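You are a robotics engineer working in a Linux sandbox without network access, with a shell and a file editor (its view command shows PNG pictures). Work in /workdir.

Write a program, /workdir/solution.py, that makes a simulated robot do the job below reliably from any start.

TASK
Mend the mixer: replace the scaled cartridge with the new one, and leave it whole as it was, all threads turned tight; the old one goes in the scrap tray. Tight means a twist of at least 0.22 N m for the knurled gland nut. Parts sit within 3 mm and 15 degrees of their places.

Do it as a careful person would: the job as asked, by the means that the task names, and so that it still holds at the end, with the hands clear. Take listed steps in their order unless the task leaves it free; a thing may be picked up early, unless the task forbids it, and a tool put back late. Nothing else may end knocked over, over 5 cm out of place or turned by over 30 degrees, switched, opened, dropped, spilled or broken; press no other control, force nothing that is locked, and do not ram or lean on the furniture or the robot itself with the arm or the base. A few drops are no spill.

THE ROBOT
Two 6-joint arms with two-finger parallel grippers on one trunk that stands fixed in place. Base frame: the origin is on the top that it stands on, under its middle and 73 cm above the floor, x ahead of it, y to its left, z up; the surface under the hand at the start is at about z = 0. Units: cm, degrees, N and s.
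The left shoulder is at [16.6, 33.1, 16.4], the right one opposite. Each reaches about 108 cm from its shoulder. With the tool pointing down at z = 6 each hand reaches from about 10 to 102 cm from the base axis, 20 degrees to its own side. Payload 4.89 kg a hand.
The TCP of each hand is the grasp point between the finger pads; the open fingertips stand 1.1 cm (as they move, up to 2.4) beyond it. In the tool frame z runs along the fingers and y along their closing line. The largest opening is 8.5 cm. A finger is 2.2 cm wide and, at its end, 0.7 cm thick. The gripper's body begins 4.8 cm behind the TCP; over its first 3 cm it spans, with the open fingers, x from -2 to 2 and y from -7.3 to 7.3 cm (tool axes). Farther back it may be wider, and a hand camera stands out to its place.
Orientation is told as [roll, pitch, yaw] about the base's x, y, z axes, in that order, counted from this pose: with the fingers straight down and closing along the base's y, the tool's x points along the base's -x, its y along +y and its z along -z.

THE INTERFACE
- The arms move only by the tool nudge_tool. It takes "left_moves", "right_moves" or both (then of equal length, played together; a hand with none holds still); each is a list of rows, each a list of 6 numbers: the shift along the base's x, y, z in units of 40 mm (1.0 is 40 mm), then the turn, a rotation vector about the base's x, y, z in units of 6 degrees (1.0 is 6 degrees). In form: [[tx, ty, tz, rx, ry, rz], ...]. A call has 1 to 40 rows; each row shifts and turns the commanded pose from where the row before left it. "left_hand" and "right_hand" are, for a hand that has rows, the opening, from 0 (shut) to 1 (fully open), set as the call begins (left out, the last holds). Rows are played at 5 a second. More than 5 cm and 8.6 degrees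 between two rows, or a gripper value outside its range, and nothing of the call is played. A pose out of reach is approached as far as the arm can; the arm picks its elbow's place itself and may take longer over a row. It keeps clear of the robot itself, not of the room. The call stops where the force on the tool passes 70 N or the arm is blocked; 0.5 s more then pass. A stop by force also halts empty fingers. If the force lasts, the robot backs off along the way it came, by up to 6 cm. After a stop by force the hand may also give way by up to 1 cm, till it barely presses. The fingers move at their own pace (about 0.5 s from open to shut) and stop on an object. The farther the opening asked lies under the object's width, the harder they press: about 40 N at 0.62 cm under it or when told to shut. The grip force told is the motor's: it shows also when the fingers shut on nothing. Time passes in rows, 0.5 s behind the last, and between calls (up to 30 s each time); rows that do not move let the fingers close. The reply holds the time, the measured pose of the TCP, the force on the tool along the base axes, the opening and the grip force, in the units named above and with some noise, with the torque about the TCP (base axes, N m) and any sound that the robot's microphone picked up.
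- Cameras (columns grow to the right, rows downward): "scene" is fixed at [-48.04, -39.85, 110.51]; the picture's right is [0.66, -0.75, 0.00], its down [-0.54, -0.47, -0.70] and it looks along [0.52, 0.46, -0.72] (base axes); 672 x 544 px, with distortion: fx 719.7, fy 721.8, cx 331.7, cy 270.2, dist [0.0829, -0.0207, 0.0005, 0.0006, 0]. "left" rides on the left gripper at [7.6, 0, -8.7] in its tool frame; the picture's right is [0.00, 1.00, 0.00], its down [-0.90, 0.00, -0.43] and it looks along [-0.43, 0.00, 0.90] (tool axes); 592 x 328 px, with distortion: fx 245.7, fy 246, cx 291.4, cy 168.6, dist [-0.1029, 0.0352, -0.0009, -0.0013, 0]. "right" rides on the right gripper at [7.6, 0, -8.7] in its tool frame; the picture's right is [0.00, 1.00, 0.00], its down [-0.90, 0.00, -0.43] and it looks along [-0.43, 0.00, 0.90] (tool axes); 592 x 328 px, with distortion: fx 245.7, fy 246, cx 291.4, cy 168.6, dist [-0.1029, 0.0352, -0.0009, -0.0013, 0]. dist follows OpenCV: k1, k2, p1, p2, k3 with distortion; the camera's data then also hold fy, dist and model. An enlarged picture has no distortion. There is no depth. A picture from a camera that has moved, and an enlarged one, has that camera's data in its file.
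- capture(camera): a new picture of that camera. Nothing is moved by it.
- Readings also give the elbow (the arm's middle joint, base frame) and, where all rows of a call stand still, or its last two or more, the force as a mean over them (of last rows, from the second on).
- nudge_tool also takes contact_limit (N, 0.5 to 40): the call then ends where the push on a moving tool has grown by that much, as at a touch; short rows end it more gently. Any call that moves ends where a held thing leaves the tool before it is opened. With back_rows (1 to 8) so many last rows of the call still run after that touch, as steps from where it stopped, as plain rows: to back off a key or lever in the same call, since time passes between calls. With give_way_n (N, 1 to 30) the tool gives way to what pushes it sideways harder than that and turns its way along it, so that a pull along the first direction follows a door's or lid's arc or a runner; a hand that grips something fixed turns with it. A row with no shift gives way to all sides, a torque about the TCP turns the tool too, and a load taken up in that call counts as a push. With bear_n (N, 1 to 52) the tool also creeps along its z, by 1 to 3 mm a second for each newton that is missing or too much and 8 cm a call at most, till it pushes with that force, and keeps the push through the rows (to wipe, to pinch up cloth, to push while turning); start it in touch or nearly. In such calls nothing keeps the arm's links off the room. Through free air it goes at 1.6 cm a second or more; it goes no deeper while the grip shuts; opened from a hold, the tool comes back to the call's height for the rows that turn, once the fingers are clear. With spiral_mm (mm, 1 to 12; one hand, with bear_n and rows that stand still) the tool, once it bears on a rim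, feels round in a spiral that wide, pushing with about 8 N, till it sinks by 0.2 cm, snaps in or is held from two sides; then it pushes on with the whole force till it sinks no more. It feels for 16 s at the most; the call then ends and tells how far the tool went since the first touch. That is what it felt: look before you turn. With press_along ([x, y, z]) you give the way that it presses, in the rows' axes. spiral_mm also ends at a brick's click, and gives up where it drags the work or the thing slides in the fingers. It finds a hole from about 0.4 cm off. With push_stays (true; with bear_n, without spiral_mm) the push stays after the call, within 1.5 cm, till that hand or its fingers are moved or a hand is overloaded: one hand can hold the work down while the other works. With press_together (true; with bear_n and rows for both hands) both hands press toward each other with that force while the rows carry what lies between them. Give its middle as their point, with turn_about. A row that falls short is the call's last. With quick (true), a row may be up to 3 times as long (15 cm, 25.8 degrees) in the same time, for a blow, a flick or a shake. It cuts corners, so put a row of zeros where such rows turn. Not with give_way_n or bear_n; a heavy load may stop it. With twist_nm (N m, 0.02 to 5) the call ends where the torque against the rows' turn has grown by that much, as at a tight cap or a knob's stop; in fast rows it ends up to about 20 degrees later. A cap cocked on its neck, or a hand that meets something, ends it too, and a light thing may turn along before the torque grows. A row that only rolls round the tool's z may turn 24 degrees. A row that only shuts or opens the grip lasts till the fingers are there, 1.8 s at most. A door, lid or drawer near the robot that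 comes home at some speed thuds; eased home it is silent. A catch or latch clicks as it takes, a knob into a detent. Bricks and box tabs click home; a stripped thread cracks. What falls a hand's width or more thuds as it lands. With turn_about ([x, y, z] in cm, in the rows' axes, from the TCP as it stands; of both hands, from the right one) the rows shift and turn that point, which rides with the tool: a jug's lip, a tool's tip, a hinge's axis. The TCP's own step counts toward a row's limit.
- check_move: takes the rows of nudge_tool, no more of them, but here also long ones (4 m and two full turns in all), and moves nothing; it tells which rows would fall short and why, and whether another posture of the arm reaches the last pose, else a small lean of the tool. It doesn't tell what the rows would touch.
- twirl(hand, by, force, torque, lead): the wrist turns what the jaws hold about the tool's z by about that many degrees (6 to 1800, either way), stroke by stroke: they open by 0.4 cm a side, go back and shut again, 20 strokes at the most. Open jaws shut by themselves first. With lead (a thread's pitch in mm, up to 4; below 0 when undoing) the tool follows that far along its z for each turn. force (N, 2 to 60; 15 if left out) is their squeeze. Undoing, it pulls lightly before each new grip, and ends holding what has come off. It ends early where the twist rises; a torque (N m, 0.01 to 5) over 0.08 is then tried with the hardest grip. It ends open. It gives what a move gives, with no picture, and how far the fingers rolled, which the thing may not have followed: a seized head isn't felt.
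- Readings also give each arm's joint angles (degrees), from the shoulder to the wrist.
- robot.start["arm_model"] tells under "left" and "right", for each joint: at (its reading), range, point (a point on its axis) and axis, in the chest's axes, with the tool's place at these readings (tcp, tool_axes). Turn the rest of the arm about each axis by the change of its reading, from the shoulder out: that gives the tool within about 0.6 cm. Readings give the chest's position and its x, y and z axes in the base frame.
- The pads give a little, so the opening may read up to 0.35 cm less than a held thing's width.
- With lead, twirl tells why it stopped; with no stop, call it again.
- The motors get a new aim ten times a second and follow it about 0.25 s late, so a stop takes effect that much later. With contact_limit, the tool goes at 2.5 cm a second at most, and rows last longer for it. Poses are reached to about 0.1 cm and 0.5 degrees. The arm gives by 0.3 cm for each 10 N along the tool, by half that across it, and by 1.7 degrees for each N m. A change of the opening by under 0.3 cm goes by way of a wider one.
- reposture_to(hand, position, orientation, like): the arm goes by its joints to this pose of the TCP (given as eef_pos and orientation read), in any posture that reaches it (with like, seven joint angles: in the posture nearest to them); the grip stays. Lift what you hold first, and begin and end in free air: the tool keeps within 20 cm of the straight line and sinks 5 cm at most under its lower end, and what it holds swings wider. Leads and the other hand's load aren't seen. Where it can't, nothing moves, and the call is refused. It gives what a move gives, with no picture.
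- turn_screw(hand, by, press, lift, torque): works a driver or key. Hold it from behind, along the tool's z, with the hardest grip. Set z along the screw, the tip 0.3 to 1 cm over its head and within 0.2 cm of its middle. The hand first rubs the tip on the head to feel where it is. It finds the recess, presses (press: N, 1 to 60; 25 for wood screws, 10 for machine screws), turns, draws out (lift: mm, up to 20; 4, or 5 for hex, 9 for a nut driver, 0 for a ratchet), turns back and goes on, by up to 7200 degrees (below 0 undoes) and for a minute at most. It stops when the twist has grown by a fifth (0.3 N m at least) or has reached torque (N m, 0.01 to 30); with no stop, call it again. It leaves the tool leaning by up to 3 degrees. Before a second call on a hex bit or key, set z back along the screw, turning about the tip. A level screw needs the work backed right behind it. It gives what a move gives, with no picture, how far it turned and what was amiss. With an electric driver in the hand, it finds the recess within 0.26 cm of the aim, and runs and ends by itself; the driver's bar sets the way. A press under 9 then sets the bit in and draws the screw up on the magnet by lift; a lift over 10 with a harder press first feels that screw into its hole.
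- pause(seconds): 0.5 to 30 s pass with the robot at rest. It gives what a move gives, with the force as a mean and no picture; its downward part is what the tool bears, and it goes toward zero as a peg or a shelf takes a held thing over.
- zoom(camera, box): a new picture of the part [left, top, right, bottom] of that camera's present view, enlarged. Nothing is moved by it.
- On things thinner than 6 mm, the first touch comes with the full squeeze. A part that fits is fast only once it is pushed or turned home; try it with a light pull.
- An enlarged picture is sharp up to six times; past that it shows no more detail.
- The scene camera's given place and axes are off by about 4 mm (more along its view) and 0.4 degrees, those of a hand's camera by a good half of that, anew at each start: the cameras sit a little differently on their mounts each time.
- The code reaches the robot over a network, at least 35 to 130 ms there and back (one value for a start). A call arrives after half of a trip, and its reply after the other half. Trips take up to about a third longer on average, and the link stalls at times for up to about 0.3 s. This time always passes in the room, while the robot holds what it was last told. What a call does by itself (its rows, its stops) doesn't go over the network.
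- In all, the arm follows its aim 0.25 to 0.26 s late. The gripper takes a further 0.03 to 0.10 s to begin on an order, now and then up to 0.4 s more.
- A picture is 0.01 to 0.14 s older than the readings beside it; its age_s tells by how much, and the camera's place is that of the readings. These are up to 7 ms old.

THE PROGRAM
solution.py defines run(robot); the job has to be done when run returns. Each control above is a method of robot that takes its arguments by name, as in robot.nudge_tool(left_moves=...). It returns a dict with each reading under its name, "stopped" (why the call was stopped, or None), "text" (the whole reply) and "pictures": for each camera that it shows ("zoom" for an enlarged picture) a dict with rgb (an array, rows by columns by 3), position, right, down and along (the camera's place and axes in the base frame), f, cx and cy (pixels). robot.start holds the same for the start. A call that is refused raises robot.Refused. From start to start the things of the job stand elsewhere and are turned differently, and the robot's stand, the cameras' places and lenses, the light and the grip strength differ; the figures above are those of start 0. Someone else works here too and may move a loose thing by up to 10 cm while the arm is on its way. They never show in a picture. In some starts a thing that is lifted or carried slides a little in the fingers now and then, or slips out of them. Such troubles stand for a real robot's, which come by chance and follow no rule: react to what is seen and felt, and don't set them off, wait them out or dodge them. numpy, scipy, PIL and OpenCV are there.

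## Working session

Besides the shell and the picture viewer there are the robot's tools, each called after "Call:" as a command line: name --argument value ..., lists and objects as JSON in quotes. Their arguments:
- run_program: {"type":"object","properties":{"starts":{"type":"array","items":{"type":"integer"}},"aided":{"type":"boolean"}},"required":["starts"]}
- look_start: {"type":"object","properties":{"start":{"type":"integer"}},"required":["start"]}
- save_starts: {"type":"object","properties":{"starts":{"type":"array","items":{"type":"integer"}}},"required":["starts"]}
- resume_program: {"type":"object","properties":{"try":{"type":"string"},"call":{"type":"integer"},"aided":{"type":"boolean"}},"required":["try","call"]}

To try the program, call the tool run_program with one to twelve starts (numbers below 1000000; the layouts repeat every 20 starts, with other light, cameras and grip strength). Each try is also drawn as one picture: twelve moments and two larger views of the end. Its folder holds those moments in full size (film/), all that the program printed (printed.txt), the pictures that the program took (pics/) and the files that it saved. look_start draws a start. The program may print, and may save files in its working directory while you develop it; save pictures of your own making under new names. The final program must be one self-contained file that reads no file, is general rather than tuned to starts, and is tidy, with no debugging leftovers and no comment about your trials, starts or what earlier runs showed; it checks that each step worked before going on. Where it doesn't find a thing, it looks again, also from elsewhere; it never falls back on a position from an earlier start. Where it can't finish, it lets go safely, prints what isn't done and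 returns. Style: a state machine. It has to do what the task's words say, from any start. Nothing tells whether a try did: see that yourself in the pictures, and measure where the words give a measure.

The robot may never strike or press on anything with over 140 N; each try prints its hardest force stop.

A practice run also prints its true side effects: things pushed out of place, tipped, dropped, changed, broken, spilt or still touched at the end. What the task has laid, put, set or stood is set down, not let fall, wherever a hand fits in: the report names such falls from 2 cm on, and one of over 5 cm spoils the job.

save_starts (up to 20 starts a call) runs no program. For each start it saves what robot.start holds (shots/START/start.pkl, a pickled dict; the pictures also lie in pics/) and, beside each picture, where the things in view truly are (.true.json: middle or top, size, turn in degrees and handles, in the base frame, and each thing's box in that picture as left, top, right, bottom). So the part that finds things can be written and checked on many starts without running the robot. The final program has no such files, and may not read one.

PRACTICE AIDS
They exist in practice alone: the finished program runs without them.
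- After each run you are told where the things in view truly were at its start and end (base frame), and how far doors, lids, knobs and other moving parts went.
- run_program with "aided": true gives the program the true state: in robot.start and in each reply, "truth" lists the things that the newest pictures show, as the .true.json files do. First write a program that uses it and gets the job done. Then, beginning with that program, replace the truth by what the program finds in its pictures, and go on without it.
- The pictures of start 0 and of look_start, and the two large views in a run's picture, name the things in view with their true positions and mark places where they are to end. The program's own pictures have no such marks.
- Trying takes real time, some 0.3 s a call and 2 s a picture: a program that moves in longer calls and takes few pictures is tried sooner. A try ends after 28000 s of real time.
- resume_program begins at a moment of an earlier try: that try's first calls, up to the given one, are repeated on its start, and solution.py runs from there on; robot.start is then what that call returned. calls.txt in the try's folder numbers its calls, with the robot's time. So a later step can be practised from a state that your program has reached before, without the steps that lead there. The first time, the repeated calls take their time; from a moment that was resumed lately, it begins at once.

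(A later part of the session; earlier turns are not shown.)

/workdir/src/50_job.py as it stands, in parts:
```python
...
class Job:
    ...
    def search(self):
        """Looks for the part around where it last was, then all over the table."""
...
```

```bash
cd /workdir; cat dev/harness.py dev/drop.py dev/data.py dev/lib.py; ls runs | tail -30; grep -h twist runs/022_*/log.txt | head -60
```

```text
# ---- development harness (not part of the final program) ----
import pickle as _pk, time as _tm, builtins as _bi, traceback as _tb
_DROP = globals().get('_DROP')
class _Spy:
    def __init__(s, robot):
        s._r = robot; s.start = robot.start; s.Refused = robot.Refused; s.n = 0; s.cost = {}; s.tag = ''; s.log = open('log.txt', 'w'); s.last = robot.start; s.truth = {}; s.hook = None
    def say(s, *a, loud=False):
        s.log.write('## ' + ' '.join(map(str, a)) + '\n'); s.log.flush()
        if loud: _bi.print('[%d]' % s.n, *a)
    def __getattr__(s, name):
        f = getattr(s._r, name)
        def g(**k):
            if s.hook: k = s.hook(name, k) or k
            t0 = _tm.time(); r = f(**k); s.n += 1; dt = _tm.time() - t0
            key = name + ('' if name != 'check_move' or 'every row' in r['text'] else '_no'); s.cost[key] = s.cost.get(key, 0) + 1
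            if 'right_eef_pos' in r: s.last = r
            kk = {a.replace('right_', ''): (len(b) if 'moves' in a else (round(float(b), 2) if isinstance(b, float) else b)) for a, b in k.items()}
            h = 'left' if 'left_moves' in k and 'right_moves' not in k else 'right'
            if r.get('pictures'):
                s.truth = {t['name']: t for t in r.get('truth') or [] if 'centre' in t}
                for key, p in r['pictures'].items():
                    q = dict(p); q['rgb'] = cv2.imencode('.png', p['rgb'])[1]
                    q['state'] = {a: b for a, b in s.last.items() if a not in ('pictures', 'text', 'arm_model', 'truth')}
                    q['truth'] = r.get('truth'); q['camera'] = k.get('camera'); q['tag'] = s.tag
                    j = s.job; q['mount'] = j.arm.camera.mount; q['table'] = j.arm.camera.table; q['held'] = j.held
                    if j.room: q['room'] = dict(mixer=j.room.mixer, tray=j.room.tray, leaflet=j.room.leaflet, bare=np.uint8(j.room.bare), parts={a.name: b for a, b in j.room.parts.items()})
                    _pk.dump(q, open('%03d_%s.pkl' % (s.n, s.tag), 'wb'))
                s.log.write('%d %s %s\n' % (s.n, name, s.tag))
            elif name == 'check_move':
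                if 'every row' not in r['text']: s.log.write('   check %s\n' % r['text'][:160].replace('\n', ' '))
            else:
                extra = [l for l in r['text'].split('\n') if not l.startswith(('t:', 'left_', 'right_', 'chest', 'right joints', 'left joints'))]
                s.log.write('%d %s %s t=%s p=%s o=%s F=%s T=%s w=%s gf=%s %s\n' % (s.n, name[:5], str(kk).replace("'", ''), r['t'], r[h+'_eef_pos'], r[h+'_orientation'], r[h+'_contact_force'], r[h+'_ft_torque'][2], r[h+'_width'], r[h+'_gripper_force'],
                    ' | '.join(extra).replace("the force on the tool changed by as much as was asked; the commanded pose now lies on the row's line, as far along as the tool got", 'CONTACT')))
            s.log.flush()
            return r
        return g
def run(robot):
    spy = _Spy(robot); G = globals(); np.set_printoptions(precision=2, suppress=True, linewidth=200)
    G['print'] = lambda *a: spy.say(*a, loud=True)
    job = spy.job = Job(spy); trail = []
    def short(kind): return kind.name.split()[0 if 'cartridge' in kind.name else -1]
    def state_hook(name):
        f = getattr(job, name)
        def g():
            k = short(job.kind) + '-' + job.goal.name[:3].lower() if job.errands else ''
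            spy.tag = name + '_' + k; n = job.visits[State[name.upper()]]
            spy.say(name.upper(), k, n, 't', spy.last['t'])
            if n > 1 or name in ('recover',) or (name == 'search' and k != 'new-tab'): trail.append('%s:%s#%d' % (name[:4], k, spy.n) if name in ('recover', 'search') or n > 3 else name[:2])
            return f()
        setattr(job, name, g)
    for st in State:
        if st.name != 'DONE': state_hook(st.name.lower())
    def describe(kind, pose):
        if pose is None: return 'None'
        text = 'foot %s tilt %.0f yaw %.0f' % (pose[:3, 3], angle_between(pose[:3, 2], UP), bearing(pose[:3, 0]))
        for name, t in spy.truth.items():
            if short(kind) in name:
                c = apply(pose, (kind.shape.low + kind.shape.high) / 2)
                text += ' | err %s tilt %s dyaw %.0f' % (c - t['centre'], t['tilt'], wrap(bearing(pose[:3, 0]) - t['yaw'] - 90, kind.period or 1))
        return text
    def fit_hook(name):
        f = G[name]
        def g(kind, *a, **k):
            G['_depth'] += 1; t0 = _tm.process_time()
            try: r = f(kind, *a, **k)
            finally: G['_depth'] -= 1
            if not G['_depth']: spy.say('  ', name, short(kind), '%.2f' % r[1], describe(kind, r[0]), '(%.1fs)' % (_tm.process_time() - t0))
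            return r
        G[name] = g
    G['_depth'] = 0
    for name in ('refit', 'find_resting', 'find_on_mixer', 'find_in_hand'): fit_hook(name)
    cal = G['calibrate']
    def _cal(s, m):
        r = cal(s, m); spy.say('   calibrate', len(s), r[2], r[1][:3, 3], '%.1f' % bearing(r[1][:3, 0])); return r
    G['calibrate'] = _cal
    mt = job.arm.mean_twist
    def _mt():
        r = mt(); spy.say('   twist %.2f' % r); return r
    job.arm.mean_twist = _mt
    if _DROP: _DROP(spy, job, short)
    t0 = _tm.time()
    try: job.run()
    except Exception: spy.say(_tb.format_exc()[-900:], loud=True)
    finally: spy.say('t', spy.last['t'], 'real', round(_tm.time() - t0), 'extra:', ' '.join(trail), loud=True); spy.say(spy.cost)


def _DROP(spy, job, short):
    import random
    arm = job.arm; move = arm.move; done = set(); rnd = random.SystemRandom()
    def dropping(goal, step=4., **k):
        key = (job.kind.name, job.goal) if job.errands else None
        if job.held is not None and step == 4 and key not in done and apart(goal.position, arm.stance.position) > 5:
            done.add(key)
            if rnd.random() < _P:
                way = arm.stance.line_to(goal, 3, 7); i = rnd.randrange(len(way))
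                rows = rows_through([arm.aim] + [s.pose for s in way])
                if i: arm._nudge(rows[:i][:40])
                arm._nudge(rows[i:i + 2] if i <= 40 else [Arm.STILL], arm.opening + 1); arm._aim_here()
                spy.say('FORCED DROP', short(job.kind), arm.position); raise Slipped
        return move(goal, step, **k)
    arm.move = dropping
_P = .4
import pickle,glob,cv2,numpy as np,os
def load(f):
    p=pickle.load(open(f,'rb'))
    if p['rgb'].ndim<3: p['rgb']=cv2.imdecode(p['rgb'],1)
    p['file']=f
    return p
def truth(p,k):
    for t in p['truth'] or []:
        if k in t['name'] and 'centre' in t: return t
def mont(ims,cols=4,W=480,H=266,out='/workdir/pics/a.png',names=None):
    o=[]
    for i,im in enumerate(ims):
        s=min(W/im.shape[1],H/im.shape[0]); im=cv2.resize(im,None,fx=s,fy=s,interpolation=cv2.INTER_AREA if s<1 else cv2.INTER_CUBIC)
        if im.ndim==2: im=np.dstack([im]*3)
        c=np.zeros((H,W,3),np.uint8); c[:im.shape[0],:im.shape[1]]=im[:H,:W,::-1]
        if names: cv2.putText(c,names[i],(4,14),0,.45,(0,255,255),1)
        o.append(c)
    while len(o)%cols: o.append(o[0]*0)
    cv2.imwrite(out,np.vstack([np.hstack(o[i:i+cols]) for i in range(0,len(o),cols)]))
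def short(f): return f.split('/')[-2].replace('_start',':')+'/'+os.path.basename(f)[:-4]
if __name__=='__main__':
    import sys
    fs=[f for a in sys.argv[1:] for f in sorted(glob.glob('/workdir/runs/'+a+'.pkl'))]
    mont([load(f)['rgb'] for f in fs],int(os.environ.get('C',4)),int(os.environ.get('W',480)),int(os.environ.get('H',266)),names=[short(f) for f in fs])
import sys,glob; sys.path.insert(0,'/workdir/dev')
from data import *
for _f in sorted(glob.glob('/workdir/src/[1-4]*.py')): exec(compile(open(_f).read(),_f,'exec'))
np.set_printoptions(precision=2,suppress=True,linewidth=200)
def toolof(p):
    st=p['state']; return frame(st['right_eef_pos'],turn('xyz',*st['right_orientation'])@np.diag([-1.,1,-1]))
try: MOUNTS=pickle.load(open('/workdir/dev/mounts.pkl','rb'))
except: MOUNTS={}
try: TINTS=pickle.load(open('/workdir/dev/tints.pkl','rb'))
except: TINTS={}
def view(f,mount=None):
    p=load(f); v=View(p,Camera(MOUNTS.get(f.split('/')[-2],HAND_CAMERA) if mount is None else mount,TINTS.get(f.split('/')[-2])),toolof(p),p['state']['right_width']); v.p=p; return v
def tpose(t,h=None):
    y=t['yaw']+90; c=np.array(t['centre'],float)
    if 'lever' in t['name']: c=c+1.95*towards(y)
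    c[2]-=t['size'][2]/2
    return frame(c,turn('z',y))
def draw(v,shape,pose,im=None,col=(255,0,255),k=2):
    if im is None: im=cv2.resize(v.rgb,None,fx=k,fy=k,interpolation=cv2.INTER_CUBIC)
    k=im.shape[1]/v.rgb.shape[1]
    for u in v.outline(shape,pose)[1]: cv2.circle(im,tuple(np.int32(((u+.5)*k-.5)*16)),14,col,-1,cv2.LINE_AA,4)
    return im
def crop(v,im,pose,half=3.5,z=1.5):
    k=im.shape[1]/v.rgb.shape[1]; c=apply(pose,(0,0,z)); u=v.project(c)*k; r=int(half*v.scale(c)*k)
    return cv2.getRectSubPix(im,(2*r,2*r),tuple(map(float,u)))
RUNS=sorted(glob.glob('/workdir/runs/01[678]_*'))
K=dict(new=NEW,scaled=OLD,ring=RING,nut=NUT,dome=DOME,lever=LEVER)
017_start8
017_start9
018_start16
018_start17
018_start18
018_start19
018_start21
018_start23
018_start25
018_start29
018_start30
018_start34
019_start0
019_start11
019_start3
019_start7
020_start0
020_start12
020_start5
020_start7
021_start11
021_start3
022_start1
022_start10
022_start13
022_start2
022_start4
022_start6
022_start8
022_start9
1106 nudge {moves: 17, twist_nm: 1.2} t=266.4 p=[23.97, 10.0, 8.82] o=[-0.1, -0.2, -142.6] F=[-2.4, -2.8, 2.9] T=-0.04 w=4.09 gf=33.5 
1112 nudge {moves: 17, twist_nm: 1.2} t=278.8 p=[23.98, 9.96, 8.76] o=[-0.2, 0.2, -143.5] F=[-0.4, -1.1, 6.9] T=-0.05 w=4.03 gf=33.0 
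1118 nudge {moves: 17, twist_nm: 1.2} t=291.7 p=[24.0, 9.99, 8.9] o=[0.0, 0.1, -143.3] F=[-2.0, -1.0, 4.6] T=-0.04 w=4.04 gf=33.8 
1124 nudge {moves: 17, twist_nm: 1.2} t=304.0 p=[24.03, 10.06, 8.76] o=[-0.1, 0.0, -142.8] F=[-1.5, -1.3, 6.1] T=0.0 w=4.09 gf=33.7 
247 nudge {moves: 17, twist_nm: 1.2} t=331.3 p=[24.0, 15.02, 8.78] o=[0.0, -0.2, -140.2] F=[-0.4, -0.8, 4.4] T=-0.04 w=4.1 gf=37.8 
253 nudge {moves: 17, twist_nm: 1.2} t=343.9 p=[23.99, 14.98, 8.85] o=[-0.1, 0.0, -140.3] F=[0.3, -1.6, 5.3] T=-0.05 w=4.08 gf=37.6 
259 nudge {moves: 17, twist_nm: 1.2} t=356.3 p=[23.98, 14.99, 8.83] o=[0.0, 0.1, -140.4] F=[-0.5, -2.0, 4.9] T=-0.03 w=4.05 gf=37.7 
265 nudge {moves: 17, twist_nm: 1.2} t=368.6 p=[24.01, 15.0, 8.8] o=[0.0, 0.1, -140.0] F=[0.2, 0.5, 3.7] T=0.0 w=4.03 gf=37.8 
103 nudge {moves: 17, twist_nm: 1.2} t=131.4 p=[34.0, 10.01, 8.79] o=[0.0, 0.0, -151.3] F=[-0.3, 0.5, 2.6] T=-0.02 w=4.05 gf=30.7 
109 nudge {moves: 17, twist_nm: 1.2} t=143.8 p=[33.99, 10.0, 8.63] o=[-0.1, -0.1, -151.0] F=[-1.2, 3.1, 3.7] T=-0.07 w=4.02 gf=30.4 
115 nudge {moves: 17, twist_nm: 1.2} t=156.7 p=[33.93, 9.96, 8.86] o=[0.0, 0.0, -151.4] F=[-0.3, -2.1, 4.4] T=-0.06 w=4.07 gf=31.0 
121 nudge {moves: 17, twist_nm: 1.2} t=169.5 p=[34.04, 10.0, 8.71] o=[0.1, 0.2, -151.4] F=[-1.0, -0.4, 3.2] T=0.01 w=4.08 gf=30.4 
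335 nudge {moves: 3, twist_nm: 0.11} t=428.2 p=[34.0, 10.03, 8.86] o=[-0.2, 0.0, -111.6] F=[-0.1, 0.4, -2.7] T=0.01 w=4.06 gf=31.0 
340 nudge {moves: 17, twist_nm: 0.11} t=440.6 p=[33.99, 9.98, 8.61] o=[0.1, 0.1, -111.6] F=[0.8, 0.6, -1.7] T=-0.06 w=4.03 gf=30.9 
345 nudge {moves: 17, twist_nm: 0.11} t=452.7 p=[34.01, 9.99, 8.6] o=[0.1, 0.2, -111.9] F=[1.6, 4.7, -0.4] T=0.05 w=4.08 gf=30.2 
350 nudge {moves: 17, twist_nm: 0.11} t=464.6 p=[33.97, 9.96, 8.55] o=[0.0, 0.0, -111.5] F=[1.2, 0.2, 0.5] T=-0.02 w=4.1 gf=31.1 
355 nudge {moves: 17, twist_nm: 0.11} t=474.4 p=[33.97, 10.05, 8.61] o=[-0.1, -0.1, 131.4] F=[0.9, 0.0, -0.2] T=-0.29 w=4.06 gf=30.5 stopped in row 6 (right hand): the torque grew by the amount asked; the commanded pose is now the measured one
##    twist 0.13
##    twist -0.09
##    twist 0.10
##    twist -0.01
##    twist 0.18
##    twist 0.21
##    twist 0.13
##    twist 0.21
##    twist 0.15
##    twist 0.06
##    twist 0.00
##    twist -0.04
##    twist -0.01
##    twist 0.29
##    twist 0.33
##    twist 0.21
188 nudge {moves: 17, twist_nm: 1.2} t=232.4 p=[34.0, 20.0, 8.83] o=[0.1, 0.1, -145.4] F=[0.4, 0.1, 3.4] T=-0.02 w=4.08 gf=40.7 
194 nudge {moves: 17, twist_nm: 1.2} t=244.9 p=[33.99, 19.99, 8.81] o=[0.0, -0.2, -145.6] F=[-3.9, 1.1, 5.0] T=-0.01 w=4.04 gf=40.7 
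200 nudge {moves: 17, twist_nm: 1.2} t=257.7 p=[33.99, 19.98, 8.7] o=[0.0, 0.2, -145.5] F=[-2.0, 0.7, 2.1] T=0.0 w=4.05 gf=40.8 
206 nudge {moves: 17, twist_nm: 1.2} t=270.3 p=[34.05, 20.01, 8.69] o=[0.3, 0.0, -145.6] F=[-0.6, 0.4, 3.0] T=-0.02 w=4.08 gf=40.1 
356 nudge {moves: 6, twist_nm: 0.11} t=451.1 p=[34.01, 20.02, 8.72] o=[-0.1, -0.1, -105.5] F=[0.1, -1.0, -0.7] T=-0.05 w=4.03 gf=40.6 
361 nudge {moves: 17, twist_nm: 0.11} t=463.3 p=[33.99, 20.01, 8.5] o=[0.1, 0.1, -105.7] F=[0.4, 0.9, -5.2] T=-0.01 w=4.06 gf=40.4 
366 nudge {moves: 17, twist_nm: 0.11} t=475.2 p=[34.02, 20.03, 8.59] o=[0.0, 0.3, -105.8] F=[2.2, 3.6, -0.1] T=0.02 w=4.08 gf=40.6 
371 nudge {moves: 17, twist_nm: 0.11} t=486.3 p=[34.0, 20.01, 8.69] o=[0.0, 0.1, -105.4] F=[0.0, -0.3, 0.6] T=0.0 w=4.08 gf=40.1 
376 nudge {moves: 17, twist_nm: 0.11} t=494.8 p=[33.99, 20.01, 8.69] o=[0.0, 0.0, -169.4] F=[2.3, 1.7, 0.3] T=-0.03 w=4.04 gf=39.6 stopped in row 3 (right hand): the torque grew by the amount asked; the commanded pose is now the measured one
##    twist 0.33
##    twist 0.34
##    twist 0.30
##    twist 0.29
##    twist 0.17
##    twist 0.13
106 nudge {moves: 17, twist_nm: 1.2} t=133.8 p=[28.99, 10.02, 8.75] o=[0.0, -0.1, -147.3] F=[0.3, -0.4, 5.2] T=-0.05 w=4.09 gf=39.8 
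112 nudge {moves: 17, twist_nm: 1.2} t=145.9 p=[28.99, 10.01, 8.68] o=[0.0, -0.2, -147.3] F=[0.8, 3.9, 2.6] T=-0.02 w=4.0 gf=39.7 
118 nudge {moves: 17, twist_nm: 1.2} t=158.6 p=[28.96, 9.96, 8.94] o=[-0.2, 0.1, -147.5] F=[-4.2, -0.5, 5.4] T=-0.08 w=4.03 gf=39.3 
124 nudge {moves: 17, twist_nm: 1.2} t=170.8 p=[29.01, 9.94, 8.8] o=[-0.3, 0.0, -147.2] F=[-2.5, 4.0, 2.8] T=0.0 w=4.09 gf=39.2 
276 nudge {moves: 7, twist_nm: 0.11} t=355.2 p=[29.01, 10.03, 9.3] o=[-0.1, 0.4, -107.7] F=[3.4, -0.8, -0.3] T=0.03 w=4.05 gf=40.2 
281 nudge {moves: 17, twist_nm: 0.11} t=367.5 p=[29.0, 10.05, 8.62] o=[-0.2, 0.0, -107.0] F=[-0.2, -0.2, -0.4] T=-0.03 w=4.07 gf=38.9 
286 nudge {moves: 17, twist_nm: 0.11} t=380.2 p=[28.98, 9.96, 8.54] o=[0.0, 0.0, -107.2] F=[1.1, 1.1, -3.4] T=-0.04 w=4.09 gf=39.3 
291 nudge {moves: 17, twist_nm: 0.11} t=392.1 p=[28.97, 9.92, 8.7] o=[0.0, 0.0, -106.8] F=[0.3, -1.0, 0.5] T=-0.12 w=4.08 gf=39.8 stopped in row 17 (right hand): the torque grew by the amount asked; the commanded pose is now the measured one
##    twist 0.08
##    twist 0.13
##    twist 0.14
##    twist 0.20
```

```bash
cd /workdir; for s in 2 4 9 13; do echo == $s; awk '/^## SCREW/{p=1} /^## RELEASE nut-mix/{if(p)exit} p' runs/022_start$s/log.txt | grep -v pause | cut -c1-170 | tail -42; done; ls runs/022_start2 | grep -v pkl
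```

```text
== 2
## SCREW nut-mix 1 t 449.1
356 nudge {moves: 6, twist_nm: 0.11} t=451.1 p=[34.01, 20.02, 8.72] o=[-0.1, -0.1, -105.5] F=[0.1, -1.0, -0.7] T=-0.05 w=4.03 gf=40.6 
357 nudge {moves: 1, hand: 0.71} t=452.1 p=[34.0, 20.02, 8.71] o=[-0.1, -0.1, -105.5] F=[0.9, -0.6, 0.0] T=0.0 w=6.07 gf=0.0 
358 nudge {moves: 17} t=456.1 p=[33.98, 20.03, 8.73] o=[0.2, 0.0, -145.6] F=[0.3, 0.6, 0.7] T=0.05 w=6.07 gf=0.1 
359 nudge {moves: 1} t=456.9 p=[33.99, 20.02, 8.58] o=[0.2, 0.0, -145.8] F=[0.0, -0.2, 0.5] T=0.0 w=6.07 gf=0.0 
360 nudge {moves: 1, hand: 0.0} t=458.4 p=[34.0, 20.01, 8.62] o=[0.1, 0.0, -145.8] F=[-0.8, -0.1, -0.2] T=-0.01 w=4.06 gf=40.8 
361 nudge {moves: 17, twist_nm: 0.11} t=463.3 p=[33.99, 20.01, 8.5] o=[0.1, 0.1, -105.7] F=[0.4, 0.9, -5.2] T=-0.01 w=4.06 gf=40.4 
362 nudge {moves: 1, hand: 0.71} t=465.4 p=[33.99, 20.02, 8.26] o=[0.1, 0.0, -105.6] F=[0.0, 0.2, -0.1] T=0.02 w=6.05 gf=0.1 
363 nudge {moves: 17} t=469.4 p=[34.02, 19.94, 8.64] o=[0.1, 0.1, -145.4] F=[-0.5, -0.6, 1.0] T=0.0 w=6.05 gf=0.0 
364 nudge {moves: 1} t=470.2 p=[34.04, 19.98, 8.65] o=[0.1, 0.0, -145.7] F=[-0.4, -0.5, -0.1] T=-0.04 w=6.05 gf=0.0 
365 nudge {moves: 1, hand: 0.0} t=471.2 p=[34.02, 20.0, 8.69] o=[0.0, 0.1, -145.7] F=[1.5, 2.6, -0.2] T=0.01 w=4.08 gf=40.7 
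366 nudge {moves: 17, twist_nm: 0.11} t=475.2 p=[34.02, 20.03, 8.59] o=[0.0, 0.3, -105.8] F=[2.2, 3.6, -0.1] T=0.02 w=4.08 gf=40.6 
367 nudge {moves: 1, hand: 0.71} t=476.1 p=[33.94, 19.94, 8.67] o=[0.0, 0.3, -105.8] F=[-0.1, 0.4, -0.8] T=-0.01 w=6.08 gf=0.1 
368 nudge {moves: 17} t=480.1 p=[33.98, 20.02, 8.81] o=[0.4, 0.0, -145.4] F=[-0.6, 0.1, 0.4] T=-0.05 w=6.08 gf=0.1 
369 nudge {moves: 1} t=480.9 p=[33.98, 20.02, 8.81] o=[0.4, 0.0, -145.7] F=[-0.5, 0.6, 0.2] T=0.03 w=6.08 gf=0.1 
370 nudge {moves: 1, hand: 0.0} t=482.4 p=[34.0, 20.01, 8.83] o=[0.0, -0.2, -145.7] F=[0.3, -1.3, -0.4] T=0.04 w=4.08 gf=40.1 
371 nudge {moves: 17, twist_nm: 0.11} t=486.3 p=[34.0, 20.01, 8.69] o=[0.0, 0.1, -105.4] F=[0.0, -0.3, 0.6] T=0.0 w=4.08 gf=40.1 
372 nudge {moves: 1, hand: 0.71} t=487.3 p=[34.0, 20.01, 8.68] o=[0.0, 0.1, -105.4] F=[-0.7, 0.0, -0.3] T=0.01 w=6.11 gf=0.1 
373 nudge {moves: 17} t=491.3 p=[33.97, 20.03, 8.7] o=[0.0, -0.1, -145.7] F=[-0.1, 0.5, 0.2] T=0.0 w=6.11 gf=0.0 
374 nudge {moves: 1} t=492.1 p=[33.97, 20.03, 8.69] o=[0.0, -0.1, -145.7] F=[0.1, -0.3, 0.3] T=0.0 w=6.11 gf=0.1 
375 nudge {moves: 1, hand: 0.0} t=493.8 p=[33.99, 20.01, 8.73] o=[0.1, 0.0, -145.7] F=[-0.1, -1.1, 1.3] T=-0.04 w=4.09 gf=40.5 
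376 nudge {moves: 17, twist_nm: 0.11} t=494.8 p=[33.99, 20.01, 8.69] o=[0.0, 0.0, -169.4] F=[2.3, 1.7, 0.3] T=-0.03 w=4.04 gf=39.6 stopped in row 3 (right hand): the torq
377 nudge {moves: 1, hand: 0.71} t=495.8 p=[33.98, 20.01, 8.69] o=[0.0, 0.0, -169.4] F=[-0.3, 0.0, -0.9] T=-0.03 w=6.08 gf=0.0 
378 nudge {moves: 7} t=497.8 p=[33.98, 19.98, 8.77] o=[0.3, -0.1, 54.2] F=[0.4, -0.1, 0.2] T=0.0 w=6.08 gf=0.1 
379 nudge {moves: 1} t=498.6 p=[33.98, 19.98, 8.78] o=[0.3, -0.1, 54.5] F=[-0.2, 1.0, -0.1] T=-0.01 w=6.08 gf=0.1 
380 nudge {moves: 1, hand: 0.0} t=500.1 p=[33.98, 19.98, 8.79] o=[0.2, -0.1, 54.5] F=[-0.6, 0.1, 0.2] T=0.05 w=4.07 gf=40.4 
## TIGHTEN nut-mix 1 t 500.1
381 nudge {moves: 1} t=500.8 p=[33.98, 19.99, 8.78] o=[0.1, -0.1, 53.3] F=[0.4, -0.6, 2.8] T=0.65 w=4.07 gf=40.5 
##    twist 0.33
387 nudge {moves: 1} t=506.9 p=[33.97, 19.98, 8.75] o=[0.0, -0.1, 51.1] F=[0.4, 0.6, -0.7] T=0.74 w=4.07 gf=40.3 
##    twist 0.34
393 nudge {moves: 1} t=513.0 p=[33.97, 19.98, 8.73] o=[0.0, -0.1, 48.3] F=[0.7, 0.3, 0.3] T=0.7 w=4.13 gf=41.1 
##    twist 0.30
399 nudge {moves: 1} t=519.1 p=[33.97, 19.98, 8.72] o=[0.0, -0.1, 45.8] F=[0.1, -0.2, -0.5] T=0.58 w=4.13 gf=40.8 
##    twist 0.29
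405 nudge {moves: 1} t=525.2 p=[34.0, 20.0, 8.66] o=[-0.1, -0.1, 43.3] F=[2.8, -1.8, -0.2] T=0.49 w=4.13 gf=40.5 
##    twist 0.17
411 nudge {moves: 1} t=531.3 p=[34.01, 20.02, 8.64] o=[-0.3, 0.0, 40.6] F=[1.5, -4.7, 0.8] T=0.38 w=4.13 gf=40.7 
##    twist 0.13
== 4
283 nudge {moves: 17} t=373.2 p=[28.92, 9.92, 8.74] o=[0.0, 0.1, -147.1] F=[-0.8, -0.3, -0.1] T=-0.03 w=6.12 gf=0.1 
284 nudge {moves: 1} t=373.9 p=[28.97, 9.98, 8.63] o=[0.0, 0.0, -147.4] F=[-1.0, 0.0, -0.3] T=0.02 w=6.12 gf=0.1 
285 nudge {moves: 1, hand: 0.0} t=375.4 p=[28.96, 10.0, 8.67] o=[0.0, 0.1, -147.4] F=[0.2, -0.1, 1.0] T=0.01 w=4.09 gf=39.7 
286 nudge {moves: 17, twist_nm: 0.11} t=380.2 p=[28.98, 9.96, 8.54] o=[0.0, 0.0, -107.2] F=[1.1, 1.1, -3.4] T=-0.04 w=4.09 gf=39.3 
287 nudge {moves: 1, hand: 0.71} t=381.9 p=[28.98, 9.95, 8.62] o=[0.0, 0.0, -107.2] F=[0.4, 0.4, -0.2] T=0.01 w=6.12 gf=0.0 
288 nudge {moves: 17} t=385.9 p=[28.97, 9.98, 8.63] o=[0.1, 0.1, -146.9] F=[0.3, 0.4, 0.6] T=0.0 w=6.12 gf=0.1 
289 nudge {moves: 1} t=386.7 p=[28.97, 9.98, 8.63] o=[0.1, 0.1, -147.1] F=[-0.1, 0.3, 1.2] T=0.01 w=6.12 gf=0.0 
290 nudge {moves: 1, hand: 0.0} t=387.8 p=[28.94, 9.96, 8.82] o=[-0.1, 0.1, -147.1] F=[-2.9, -0.3, 2.5] T=0.03 w=4.08 gf=39.4 
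291 nudge {moves: 17, twist_nm: 0.11} t=392.1 p=[28.97, 9.92, 8.7] o=[0.0, 0.0, -106.8] F=[0.3, -1.0, 0.5] T=-0.12 w=4.08 gf=39.8 stopped in row 17 (right hand): the torq
292 nudge {moves: 1, hand: 0.71} t=393.1 p=[28.97, 9.93, 8.7] o=[0.0, 0.0, -106.2] F=[0.1, -0.6, -0.9] T=-0.03 w=6.12 gf=0.0 
293 nudge {moves: 8} t=395.3 p=[29.05, 9.96, 8.7] o=[0.3, -0.1, 53.0] F=[0.0, -0.1, -0.4] T=0.01 w=6.12 gf=0.0 
294 nudge {moves: 1} t=396.0 p=[29.04, 9.96, 8.69] o=[0.2, -0.1, 52.7] F=[0.1, -0.1, 0.0] T=-0.01 w=6.12 gf=0.1 
295 nudge {moves: 1, hand: 0.0} t=397.5 p=[29.0, 10.0, 8.73] o=[0.2, -0.2, 53.3] F=[-0.5, 0.6, 2.8] T=0.1 w=4.07 gf=39.9 
## TIGHTEN nut-mix 1 t 397.5
296 nudge {moves: 1} t=398.3 p=[29.0, 10.0, 8.73] o=[0.1, -0.2, 51.0] F=[-0.5, -1.5, 4.4] T=0.11 w=4.07 gf=39.8 
##    twist 0.08
302 nudge {moves: 1} t=404.3 p=[28.99, 10.01, 8.71] o=[0.0, -0.2, 48.4] F=[1.0, -1.1, 2.8] T=0.14 w=4.07 gf=39.8 
##    twist 0.13
308 nudge {moves: 1} t=410.4 p=[28.99, 10.01, 8.69] o=[-0.1, -0.1, 46.2] F=[-0.4, -2.4, 0.7] T=0.36 w=4.07 gf=39.6 
##    twist 0.14
314 nudge {moves: 1} t=416.5 p=[28.98, 10.01, 8.67] o=[-0.2, 0.1, 43.9] F=[-3.3, -4.7, 1.6] T=0.36 w=4.07 gf=39.6 
##    twist 0.20
320 nudge {moves: 1} t=422.6 p=[28.99, 10.02, 8.66] o=[-0.1, 0.1, 41.6] F=[-2.7, -0.2, 0.2] T=0.56 w=4.07 gf=39.4 
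##    twist 0.13
326 nudge {moves: 1} t=428.6 p=[29.05, 10.05, 8.63] o=[0.0, 0.1, 39.1] F=[0.2, -0.1, -0.1] T=0.47 w=4.07 gf=39.1 
##    twist 0.18
332 nudge {moves: 1} t=435.4 p=[29.02, 10.02, 8.62] o=[0.0, 0.2, 36.2] F=[-0.1, -0.3, -1.9] T=0.34 w=4.07 gf=39.9 
##    twist 0.03
338 nudge {moves: 1} t=441.4 p=[29.03, 10.03, 8.66] o=[0.0, 0.2, 33.8] F=[-0.1, 0.0, -1.1] T=0.4 w=4.07 gf=39.8 
##    twist 0.18
344 nudge {moves: 1} t=447.4 p=[29.02, 10.02, 8.72] o=[0.0, 0.2, 31.0] F=[-0.1, 0.1, -1.5] T=0.33 w=4.07 gf=40.3 
##    twist 0.13
350 nudge {moves: 1} t=454.2 p=[29.04, 10.03, 8.75] o=[0.0, 0.2, 28.2] F=[1.1, -0.3, 1.2] T=0.1 w=4.07 gf=39.4 
##    twist 0.03
356 nudge {moves: 1} t=460.2 p=[29.05, 10.03, 8.73] o=[0.0, 0.1, 26.0] F=[0.2, -0.3, 2.9] T=0.18 w=4.03 gf=39.0 
##    twist 0.04
362 nudge {moves: 1} t=466.3 p=[29.03, 10.02, 8.71] o=[0.0, 0.2, 24.1] F=[0.7, -0.2, 0.4] T=0.56 w=4.03 gf=38.8 
##    twist 0.23
368 nudge {moves: 1} t=472.3 p=[29.03, 10.02, 8.69] o=[0.0, 0.2, 21.8] F=[0.4, -0.8, 0.7] T=0.65 w=4.03 gf=38.7 
##    twist 0.27
374 nudge {moves: 1} t=478.4 p=[29.02, 10.02, 8.67] o=[-0.1, 0.2, 19.5] F=[1.5, -0.1, 0.4] T=0.74 w=4.03 gf=38.4 
##    twist 0.47
== 9
## SCREW nut-mix 1 t 339.6
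293 nudge {moves: 11, twist_nm: 0.11} t=342.7 p=[28.98, 4.96, 8.76] o=[-0.1, 0.3, -110.9] F=[0.5, -2.6, -2.8] T=0.03 w=4.08 gf=26.7 
294 nudge {moves: 1, hand: 0.71} t=343.6 p=[28.98, 5.05, 8.87] o=[-0.2, 0.8, -110.9] F=[-0.6, 0.0, 0.4] T=-0.02 w=6.13 gf=0.2 
295 nudge {moves: 17} t=347.6 p=[29.04, 5.04, 8.92] o=[0.0, 0.4, -150.9] F=[0.0, -0.3, -1.2] T=-0.03 w=6.13 gf=0.1 
296 nudge {moves: 1} t=348.3 p=[29.02, 4.94, 8.72] o=[0.0, 0.4, -151.1] F=[-0.5, -0.6, 0.4] T=0.0 w=6.13 gf=0.0 
297 nudge {moves: 1, hand: 0.0} t=349.8 p=[29.0, 4.99, 8.76] o=[0.0, 0.3, -151.1] F=[-0.5, 2.7, 2.7] T=-0.02 w=4.1 gf=27.0 
298 nudge {moves: 17, twist_nm: 0.11} t=353.7 p=[29.02, 5.01, 8.63] o=[0.0, 0.0, -110.9] F=[0.0, -0.5, 0.1] T=-0.07 w=4.1 gf=26.9 
299 nudge {moves: 1, hand: 0.71} t=354.7 p=[29.02, 4.92, 8.62] o=[0.0, 0.0, -110.9] F=[-0.3, -0.4, -0.7] T=-0.02 w=6.03 gf=0.1 
300 nudge {moves: 17} t=358.6 p=[28.97, 4.99, 8.66] o=[-0.1, 0.1, -150.6] F=[-0.1, 0.2, 0.2] T=0.0 w=6.03 gf=0.0 
301 nudge {moves: 1} t=359.4 p=[28.98, 4.99, 8.66] o=[-0.1, 0.1, -150.9] F=[0.8, -0.5, -0.3] T=-0.01 w=6.03 gf=0.0 
302 nudge {moves: 1, hand: 0.0} t=360.8 p=[28.97, 5.02, 8.68] o=[-0.1, 0.0, -150.8] F=[-0.4, -0.8, 0.2] T=0.03 w=4.07 gf=26.6 
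303 nudge {moves: 17, twist_nm: 0.11} t=364.8 p=[28.99, 4.98, 8.55] o=[-0.1, 0.2, -110.9] F=[0.0, 4.3, -1.4] T=0.0 w=4.07 gf=26.8 
304 nudge {moves: 1, hand: 0.71} t=365.7 p=[28.98, 4.89, 8.67] o=[-0.1, 0.3, -110.7] F=[-0.1, 0.4, 0.3] T=0.01 w=6.14 gf=0.1 
305 nudge {moves: 17} t=369.7 p=[28.99, 4.99, 8.71] o=[0.0, 0.1, -150.8] F=[0.6, -0.5, 0.4] T=-0.01 w=6.14 gf=0.1 
306 nudge {moves: 1} t=370.4 p=[28.99, 4.99, 8.67] o=[0.0, 0.1, -151.0] F=[-0.5, 0.2, 0.5] T=0.03 w=6.14 gf=0.1 
307 nudge {moves: 1, hand: 0.0} t=371.4 p=[28.99, 5.0, 8.7] o=[0.0, 0.1, -151.0] F=[0.9, -0.4, -0.8] T=0.05 w=4.04 gf=26.5 
308 nudge {moves: 17, twist_nm: 0.11} t=374.7 p=[29.02, 5.01, 8.59] o=[-0.1, 0.2, -27.1] F=[-1.0, -0.6, 3.4] T=-0.43 w=4.04 gf=27.0 stopped in row 14 (right hand): the to
309 nudge {moves: 1, hand: 0.71} t=375.6 p=[29.02, 5.02, 8.59] o=[0.0, 0.2, -26.3] F=[0.5, 0.2, -0.5] T=0.0 w=6.08 gf=0.0 
310 nudge {moves: 4} t=377.0 p=[29.02, 5.02, 8.58] o=[0.1, 0.2, 50.1] F=[0.5, 0.1, -0.1] T=0.02 w=6.08 gf=0.2 
311 nudge {moves: 1} t=377.8 p=[29.0, 5.04, 8.76] o=[0.1, 0.1, 50.1] F=[0.1, -0.4, 0.0] T=-0.02 w=6.08 gf=0.2 
312 nudge {moves: 1, hand: 0.0} t=379.2 p=[29.01, 5.03, 8.77] o=[0.1, 0.1, 50.1] F=[-0.2, -0.4, -0.4] T=0.13 w=4.09 gf=27.5 
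## TIGHTEN nut-mix 1 t 379.2
313 nudge {moves: 1} t=380.0 p=[29.01, 5.03, 8.77] o=[0.0, 0.1, 48.1] F=[0.2, -0.1, 0.3] T=0.27 w=4.09 gf=26.2 
##    twist 0.04
319 nudge {moves: 1} t=385.9 p=[29.01, 5.03, 8.77] o=[0.1, 0.1, 45.5] F=[0.6, 0.2, 1.0] T=0.22 w=4.09 gf=26.8 
##    twist -0.00
325 nudge {moves: 1} t=392.0 p=[29.01, 5.03, 8.76] o=[0.1, 0.1, 42.9] F=[0.4, -0.1, -0.4] T=0.14 w=4.09 gf=25.8 
##    twist -0.05
331 nudge {moves: 1} t=398.1 p=[29.01, 5.02, 8.76] o=[0.1, 0.1, 40.5] F=[0.6, -1.4, 0.3] T=0.14 w=4.02 gf=25.3 
##    twist -0.04
337 nudge {moves: 1} t=404.1 p=[29.0, 5.02, 8.75] o=[0.1, 0.1, 38.3] F=[-0.6, -0.8, -1.0] T=0.38 w=4.02 gf=25.7 
##    twist 0.17
343 nudge {moves: 1} t=410.1 p=[29.01, 5.03, 8.74] o=[0.1, 0.1, 36.0] F=[1.2, -0.1, -0.6] T=0.5 w=4.02 gf=24.9 
##    twist 0.20
349 nudge {moves: 1} t=416.0 p=[29.0, 5.02, 8.72] o=[0.0, 0.1, 33.2] F=[-0.1, 0.1, 0.5] T=0.51 w=4.07 gf=26.6 
##    twist 0.29
355 nudge {moves: 1} t=422.0 p=[29.0, 5.02, 8.71] o=[0.0, 0.1, 30.8] F=[0.1, -0.5, 0.3] T=0.37 w=4.07 gf=26.0 
##    twist 0.15
361 nudge {moves: 1} t=428.7 p=[28.99, 5.01, 8.73] o=[0.0, 0.2, 28.0] F=[-0.1, -1.1, -0.1] T=0.21 w=4.07 gf=26.3 
##    twist 0.17
367 nudge {moves: 1} t=434.6 p=[29.03, 5.03, 8.76] o=[0.0, 0.2, 25.9] F=[1.3, -2.3, 0.4] T=0.31 w=4.07 gf=26.9 
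##    twist 0.10
== 13
351 nudge {moves: 1, hand: 0.71} t=466.4 p=[33.98, 9.98, 8.6] o=[0.0, -0.1, -111.5] F=[0.7, 0.3, -0.1] T=-0.02 w=6.05 gf=0.1 
352 nudge {moves: 17} t=470.4 p=[33.99, 9.9, 8.69] o=[0.1, -0.2, -151.3] F=[0.0, 0.4, -0.4] T=-0.01 w=6.05 gf=0.1 
353 nudge {moves: 1} t=471.2 p=[33.98, 9.96, 8.64] o=[0.1, -0.1, -151.6] F=[-0.9, -0.5, 0.4] T=-0.02 w=6.05 gf=0.1 
354 nudge {moves: 1, hand: 0.0} t=472.7 p=[33.96, 9.98, 8.66] o=[0.1, -0.1, -151.6] F=[0.0, -0.1, 0.4] T=-0.06 w=4.07 gf=30.9 
355 nudge {moves: 17, twist_nm: 0.11} t=474.4 p=[33.97, 10.05, 8.61] o=[-0.1, -0.1, 131.4] F=[0.9, 0.0, -0.2] T=-0.29 w=4.06 gf=30.5 stopped in row 6 (right hand): the to
356 nudge {moves: 1, hand: 0.71} t=475.4 p=[33.97, 10.05, 8.6] o=[0.0, -0.1, 131.9] F=[-0.6, 0.1, -0.7] T=0.01 w=6.13 gf=0.1 
357 nudge {moves: 5} t=477.0 p=[33.97, 10.05, 8.59] o=[-0.2, -0.1, 49.1] F=[-0.2, 0.5, -0.4] T=0.0 w=6.13 gf=0.1 
358 nudge {moves: 1} t=477.8 p=[33.97, 10.05, 8.59] o=[-0.1, -0.1, 49.3] F=[0.2, 0.1, -0.9] T=-0.03 w=6.13 gf=0.0 
359 nudge {moves: 1, hand: 0.0} t=479.3 p=[34.01, 10.0, 8.72] o=[0.0, -0.2, 49.3] F=[-0.2, -2.0, 3.0] T=-0.13 w=4.08 gf=30.6 
## TIGHTEN nut-mix 1 t 479.3
360 nudge {moves: 1} t=480.1 p=[34.02, 10.01, 8.71] o=[0.0, -0.3, 47.4] F=[-0.6, -0.3, 3.1] T=0.25 w=4.08 gf=30.7 
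##    twist 0.13
366 nudge {moves: 1} t=486.4 p=[34.01, 9.99, 8.69] o=[0.0, -0.2, 44.7] F=[0.6, -0.5, 0.5] T=0.23 w=4.08 gf=30.0 
##    twist -0.09
372 nudge {moves: 1} t=492.7 p=[34.0, 9.99, 8.68] o=[0.0, -0.2, 42.4] F=[0.4, -0.3, 0.8] T=0.23 w=4.07 gf=29.8 
##    twist 0.10
378 nudge {moves: 1} t=499.0 p=[34.0, 9.99, 8.67] o=[0.0, -0.2, 39.9] F=[1.0, 0.0, -0.9] T=0.3 w=4.07 gf=29.8 
##    twist -0.01
384 nudge {moves: 1} t=505.3 p=[34.0, 10.0, 8.64] o=[0.0, -0.2, 37.5] F=[0.7, 0.5, -0.6] T=0.42 w=4.07 gf=30.0 
##    twist 0.18
390 nudge {moves: 1} t=511.6 p=[33.99, 10.0, 8.63] o=[0.0, -0.2, 35.0] F=[0.0, -0.7, 0.4] T=0.45 w=4.07 gf=29.8 
##    twist 0.21
396 nudge {moves: 1} t=517.9 p=[34.0, 10.01, 8.61] o=[0.0, -0.3, 32.5] F=[3.6, 2.6, 0.0] T=0.39 w=4.08 gf=30.4 
##    twist 0.13
402 nudge {moves: 1} t=524.2 p=[33.96, 9.98, 8.6] o=[0.0, -0.1, 30.0] F=[-0.2, -0.4, 0.4] T=0.43 w=4.08 gf=30.8 
##    twist 0.21
408 nudge {moves: 1} t=530.5 p=[33.93, 9.95, 8.6] o=[0.0, -0.1, 27.4] F=[-0.4, 0.8, 0.3] T=0.34 w=4.08 gf=30.1 
##    twist 0.15
414 nudge {moves: 1} t=537.6 p=[33.92, 9.95, 8.6] o=[0.0, 0.1, 24.7] F=[-1.8, -1.1, -0.9] T=0.18 w=4.08 gf=30.6 
##    twist 0.06
420 nudge {moves: 1} t=544.2 p=[33.99, 9.98, 8.62] o=[0.1, -0.1, 22.1] F=[0.5, 0.5, -0.7] T=0.13 w=4.08 gf=30.8 
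##    twist 0.00
426 nudge {moves: 1} t=550.5 p=[33.99, 9.98, 8.66] o=[0.1, -0.2, 19.1] F=[-0.7, 0.2, 0.0] T=0.13 w=4.08 gf=29.6 
##    twist -0.04
432 nudge {moves: 1} t=556.8 p=[33.94, 9.98, 8.69] o=[0.0, -0.2, 17.0] F=[-2.7, -1.5, -0.2] T=0.05 w=4.06 gf=29.4 
##    twist -0.01
438 nudge {moves: 1} t=563.1 p=[33.97, 10.01, 8.7] o=[0.0, -0.1, 15.1] F=[0.0, 0.2, -1.8] T=0.57 w=4.06 gf=29.7 
##    twist 0.29
444 nudge {moves: 1} t=569.4 p=[33.96, 10.01, 8.72] o=[0.0, -0.1, 12.6] F=[-0.9, 0.6, -1.2] T=0.51 w=4.06 gf=29.9 
##    twist 0.33
450 nudge {moves: 1} t=576.5 p=[33.97, 10.01, 8.74] o=[0.0, -0.1, 9.9] F=[0.8, 0.9, -0.4] T=0.39 w=4.08 gf=30.1 
##    twist 0.21
calls.txt
film
film.png
log.txt
pics
printed.txt
solution.py
```

```bash
cd /workdir; for s in 2 4 9 13; do echo == $s; awk '/^## TIGHTEN/{p=1} /^## RELEASE nut-mix/{if(p)exit} p' runs/022_start$s/log.txt | python3 -c "
import sys,re
row=[]
for l in sys.stdin:
    m=re.search(r'o=\[.*?, .*?, (.*?)\].*T=(\S+) w=(\S+)',l)
    if m: row.append(m.group(2)); y=m.group(1); w=m.group(3)
    elif 'twist' in l: print(y,w,' '.join('%6s'%r for r in row), l.strip()); row=[]
"; done; cat dev/probe.py; grep -A80 'PROBE\|TIGHTEN' runs/021_start3/log.txt | cut -c1-150 | head -90
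```

```text
== 2
52.3 4.07   0.65   0.34   0.41   0.09   0.09   0.38 ##    twist 0.33
50.1 4.07   0.74    0.2   0.14    0.2   0.55   0.21 ##    twist 0.34
47.5 4.13    0.7    0.3   0.12   0.08   0.15   0.48 ##    twist 0.30
45.0 4.13   0.58    0.2   0.11   0.19   0.33    0.3 ##    twist 0.29
42.5 4.13   0.49   0.46   0.17   0.05  -0.09  -0.04 ##    twist 0.17
39.9 4.13   0.38   0.18   0.31   0.07  -0.05   -0.1 ##    twist 0.13
== 4
50.9 4.07   0.11   0.09    0.1   0.07   -0.1    0.2 ##    twist 0.08
48.1 4.07   0.14    0.3  -0.04   0.13   0.11   0.14 ##    twist 0.13
45.8 4.07   0.36   0.08   0.06   0.25    0.0   0.08 ##    twist 0.14
43.3 4.07   0.36   0.29   0.24   0.04   0.09   0.18 ##    twist 0.20
40.8 4.07   0.56   0.21   0.02  -0.02   0.02  -0.02 ##    twist 0.13
38.4 4.07   0.47   0.15   0.36  -0.13   0.14   0.06 ##    twist 0.18
35.8 4.07   0.34    0.2   0.01  -0.13  -0.18  -0.09 ##    twist 0.03
33.0 4.07    0.4   0.14   0.02   0.23   0.14   0.15 ##    twist 0.18
30.4 4.07   0.33   0.06  -0.01   0.17   0.09   0.14 ##    twist 0.13
27.8 4.07    0.1   0.14   0.19    0.1  -0.12  -0.26 ##    twist 0.03
25.4 4.03   0.18   0.21  -0.23   0.05  -0.01   0.05 ##    twist 0.04
23.2 4.03   0.56   0.32   0.15   0.25  -0.09    0.2 ##    twist 0.23
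20.8 4.03   0.65   0.21   0.12   0.25   0.26   0.13 ##    twist 0.27
18.6 4.03   0.74   0.58   0.43   0.37   0.42   0.28 ##    twist 0.47
== 9
47.5 4.09   0.27   0.19   0.09  -0.07  -0.17   -0.1 ##    twist 0.04
45.1 4.09   0.22    0.2  -0.08  -0.17  -0.08  -0.12 ##    twist -0.00
42.3 4.02   0.14  -0.04  -0.06  -0.15   0.05  -0.24 ##    twist -0.05
39.9 4.02   0.14  -0.02   -0.1    0.0    0.1  -0.37 ##    twist -0.04
37.7 4.02   0.38   0.28  -0.07  -0.05    0.2   0.28 ##    twist 0.17
35.5 4.02    0.5   0.33   0.01   0.25   0.11  -0.02 ##    twist 0.20
32.6 4.07   0.51   0.34   0.38   0.07   0.11    0.3 ##    twist 0.29
30.3 4.07   0.37   0.21  -0.01   0.07   0.26  -0.02 ##    twist 0.15
27.6 4.07   0.21   0.22   0.27    0.2   0.15  -0.02 ##    twist 0.17
25.1 4.07   0.31    0.1   0.22   0.06  -0.02  -0.04 ##    twist 0.10
== 13
46.7 4.08   0.25   0.07   0.18   0.21   0.11  -0.01 ##    twist 0.13
44.3 4.08   0.23  -0.09  -0.13  -0.17  -0.24  -0.15 ##    twist -0.09
41.8 4.07   0.23   0.22   0.06   0.04   0.01   0.03 ##    twist 0.10
39.4 4.07    0.3   0.22  -0.22  -0.14  -0.15   -0.1 ##    twist -0.01
36.9 4.07   0.42   0.08   0.23   0.17  -0.05   0.23 ##    twist 0.18
34.4 4.07   0.45   0.24   0.05    0.3  -0.05   0.25 ##    twist 0.21
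31.9 4.08   0.39   0.28  -0.06   0.11   0.12  -0.07 ##    twist 0.13
29.4 4.08   0.43    0.3   0.29   0.21   0.09  -0.04 ##    twist 0.21
26.9 4.08   0.34   0.07    0.1   0.24   0.16   0.01 ##    twist 0.15
24.3 4.08   0.18   0.08   0.17   0.02  -0.05  -0.03 ##    twist 0.06
21.6 4.08   0.13   0.04  -0.05   0.08  -0.05  -0.15 ##    twist 0.00
18.7 4.06   0.13   0.08  -0.02  -0.16  -0.13  -0.14 ##    twist -0.04
16.6 4.06   0.05   0.25  -0.21   0.16  -0.04  -0.25 ##    twist -0.01
14.3 4.06   0.57   0.22   0.17   0.35   0.27   0.16 ##    twist 0.29
12.0 4.06   0.51   0.27   0.33   0.32   0.31   0.25 ##    twist 0.33
9.6 4.08   0.39    0.3   0.19   0.06   0.07   0.23 ##    twist 0.21


def _DROP(spy, job, short):
    arm = job.arm
    def nut():
        arm.look_at(arm.position, 4); return [t['yaw'] for n, t in spy.truth.items() if 'nut' in n][0]
    def probe(step, n, name):
        out = []; y0 = spy.last['right_orientation'][2]
        for i in range(n):
            arm._nudge([[0, 0, 0, 0, 0, step / 6]]); T = [spy.last['right_ft_torque'][2]]
            for k in range(3): arm.wait(.5); T.append(spy.last['right_ft_torque'][2])
            y = spy.last['right_orientation'][2]
            out.append('%.1f/%d:%.2f~%.2f' % (wrap(y - y0), nut(), np.mean(T), np.std(T)))
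            if 'crack' in arm.sounds: break
        arm._aim_here(); spy.say(name, ' '.join(out), arm.sounds, arm.opening, arm.squeeze, loud=True)
    def unscrew():
        spy.say('gripped', nut(), loud=True)
        probe(1, 8, 'loosen'); probe(4, 8, 'loosen'); probe(-4, 8, 'tighten'); probe(-2, 30, 'tighten'); probe(2, 20, 'loosen')
        raise Stuck('probe over')
    job.unscrew = unscrew
```

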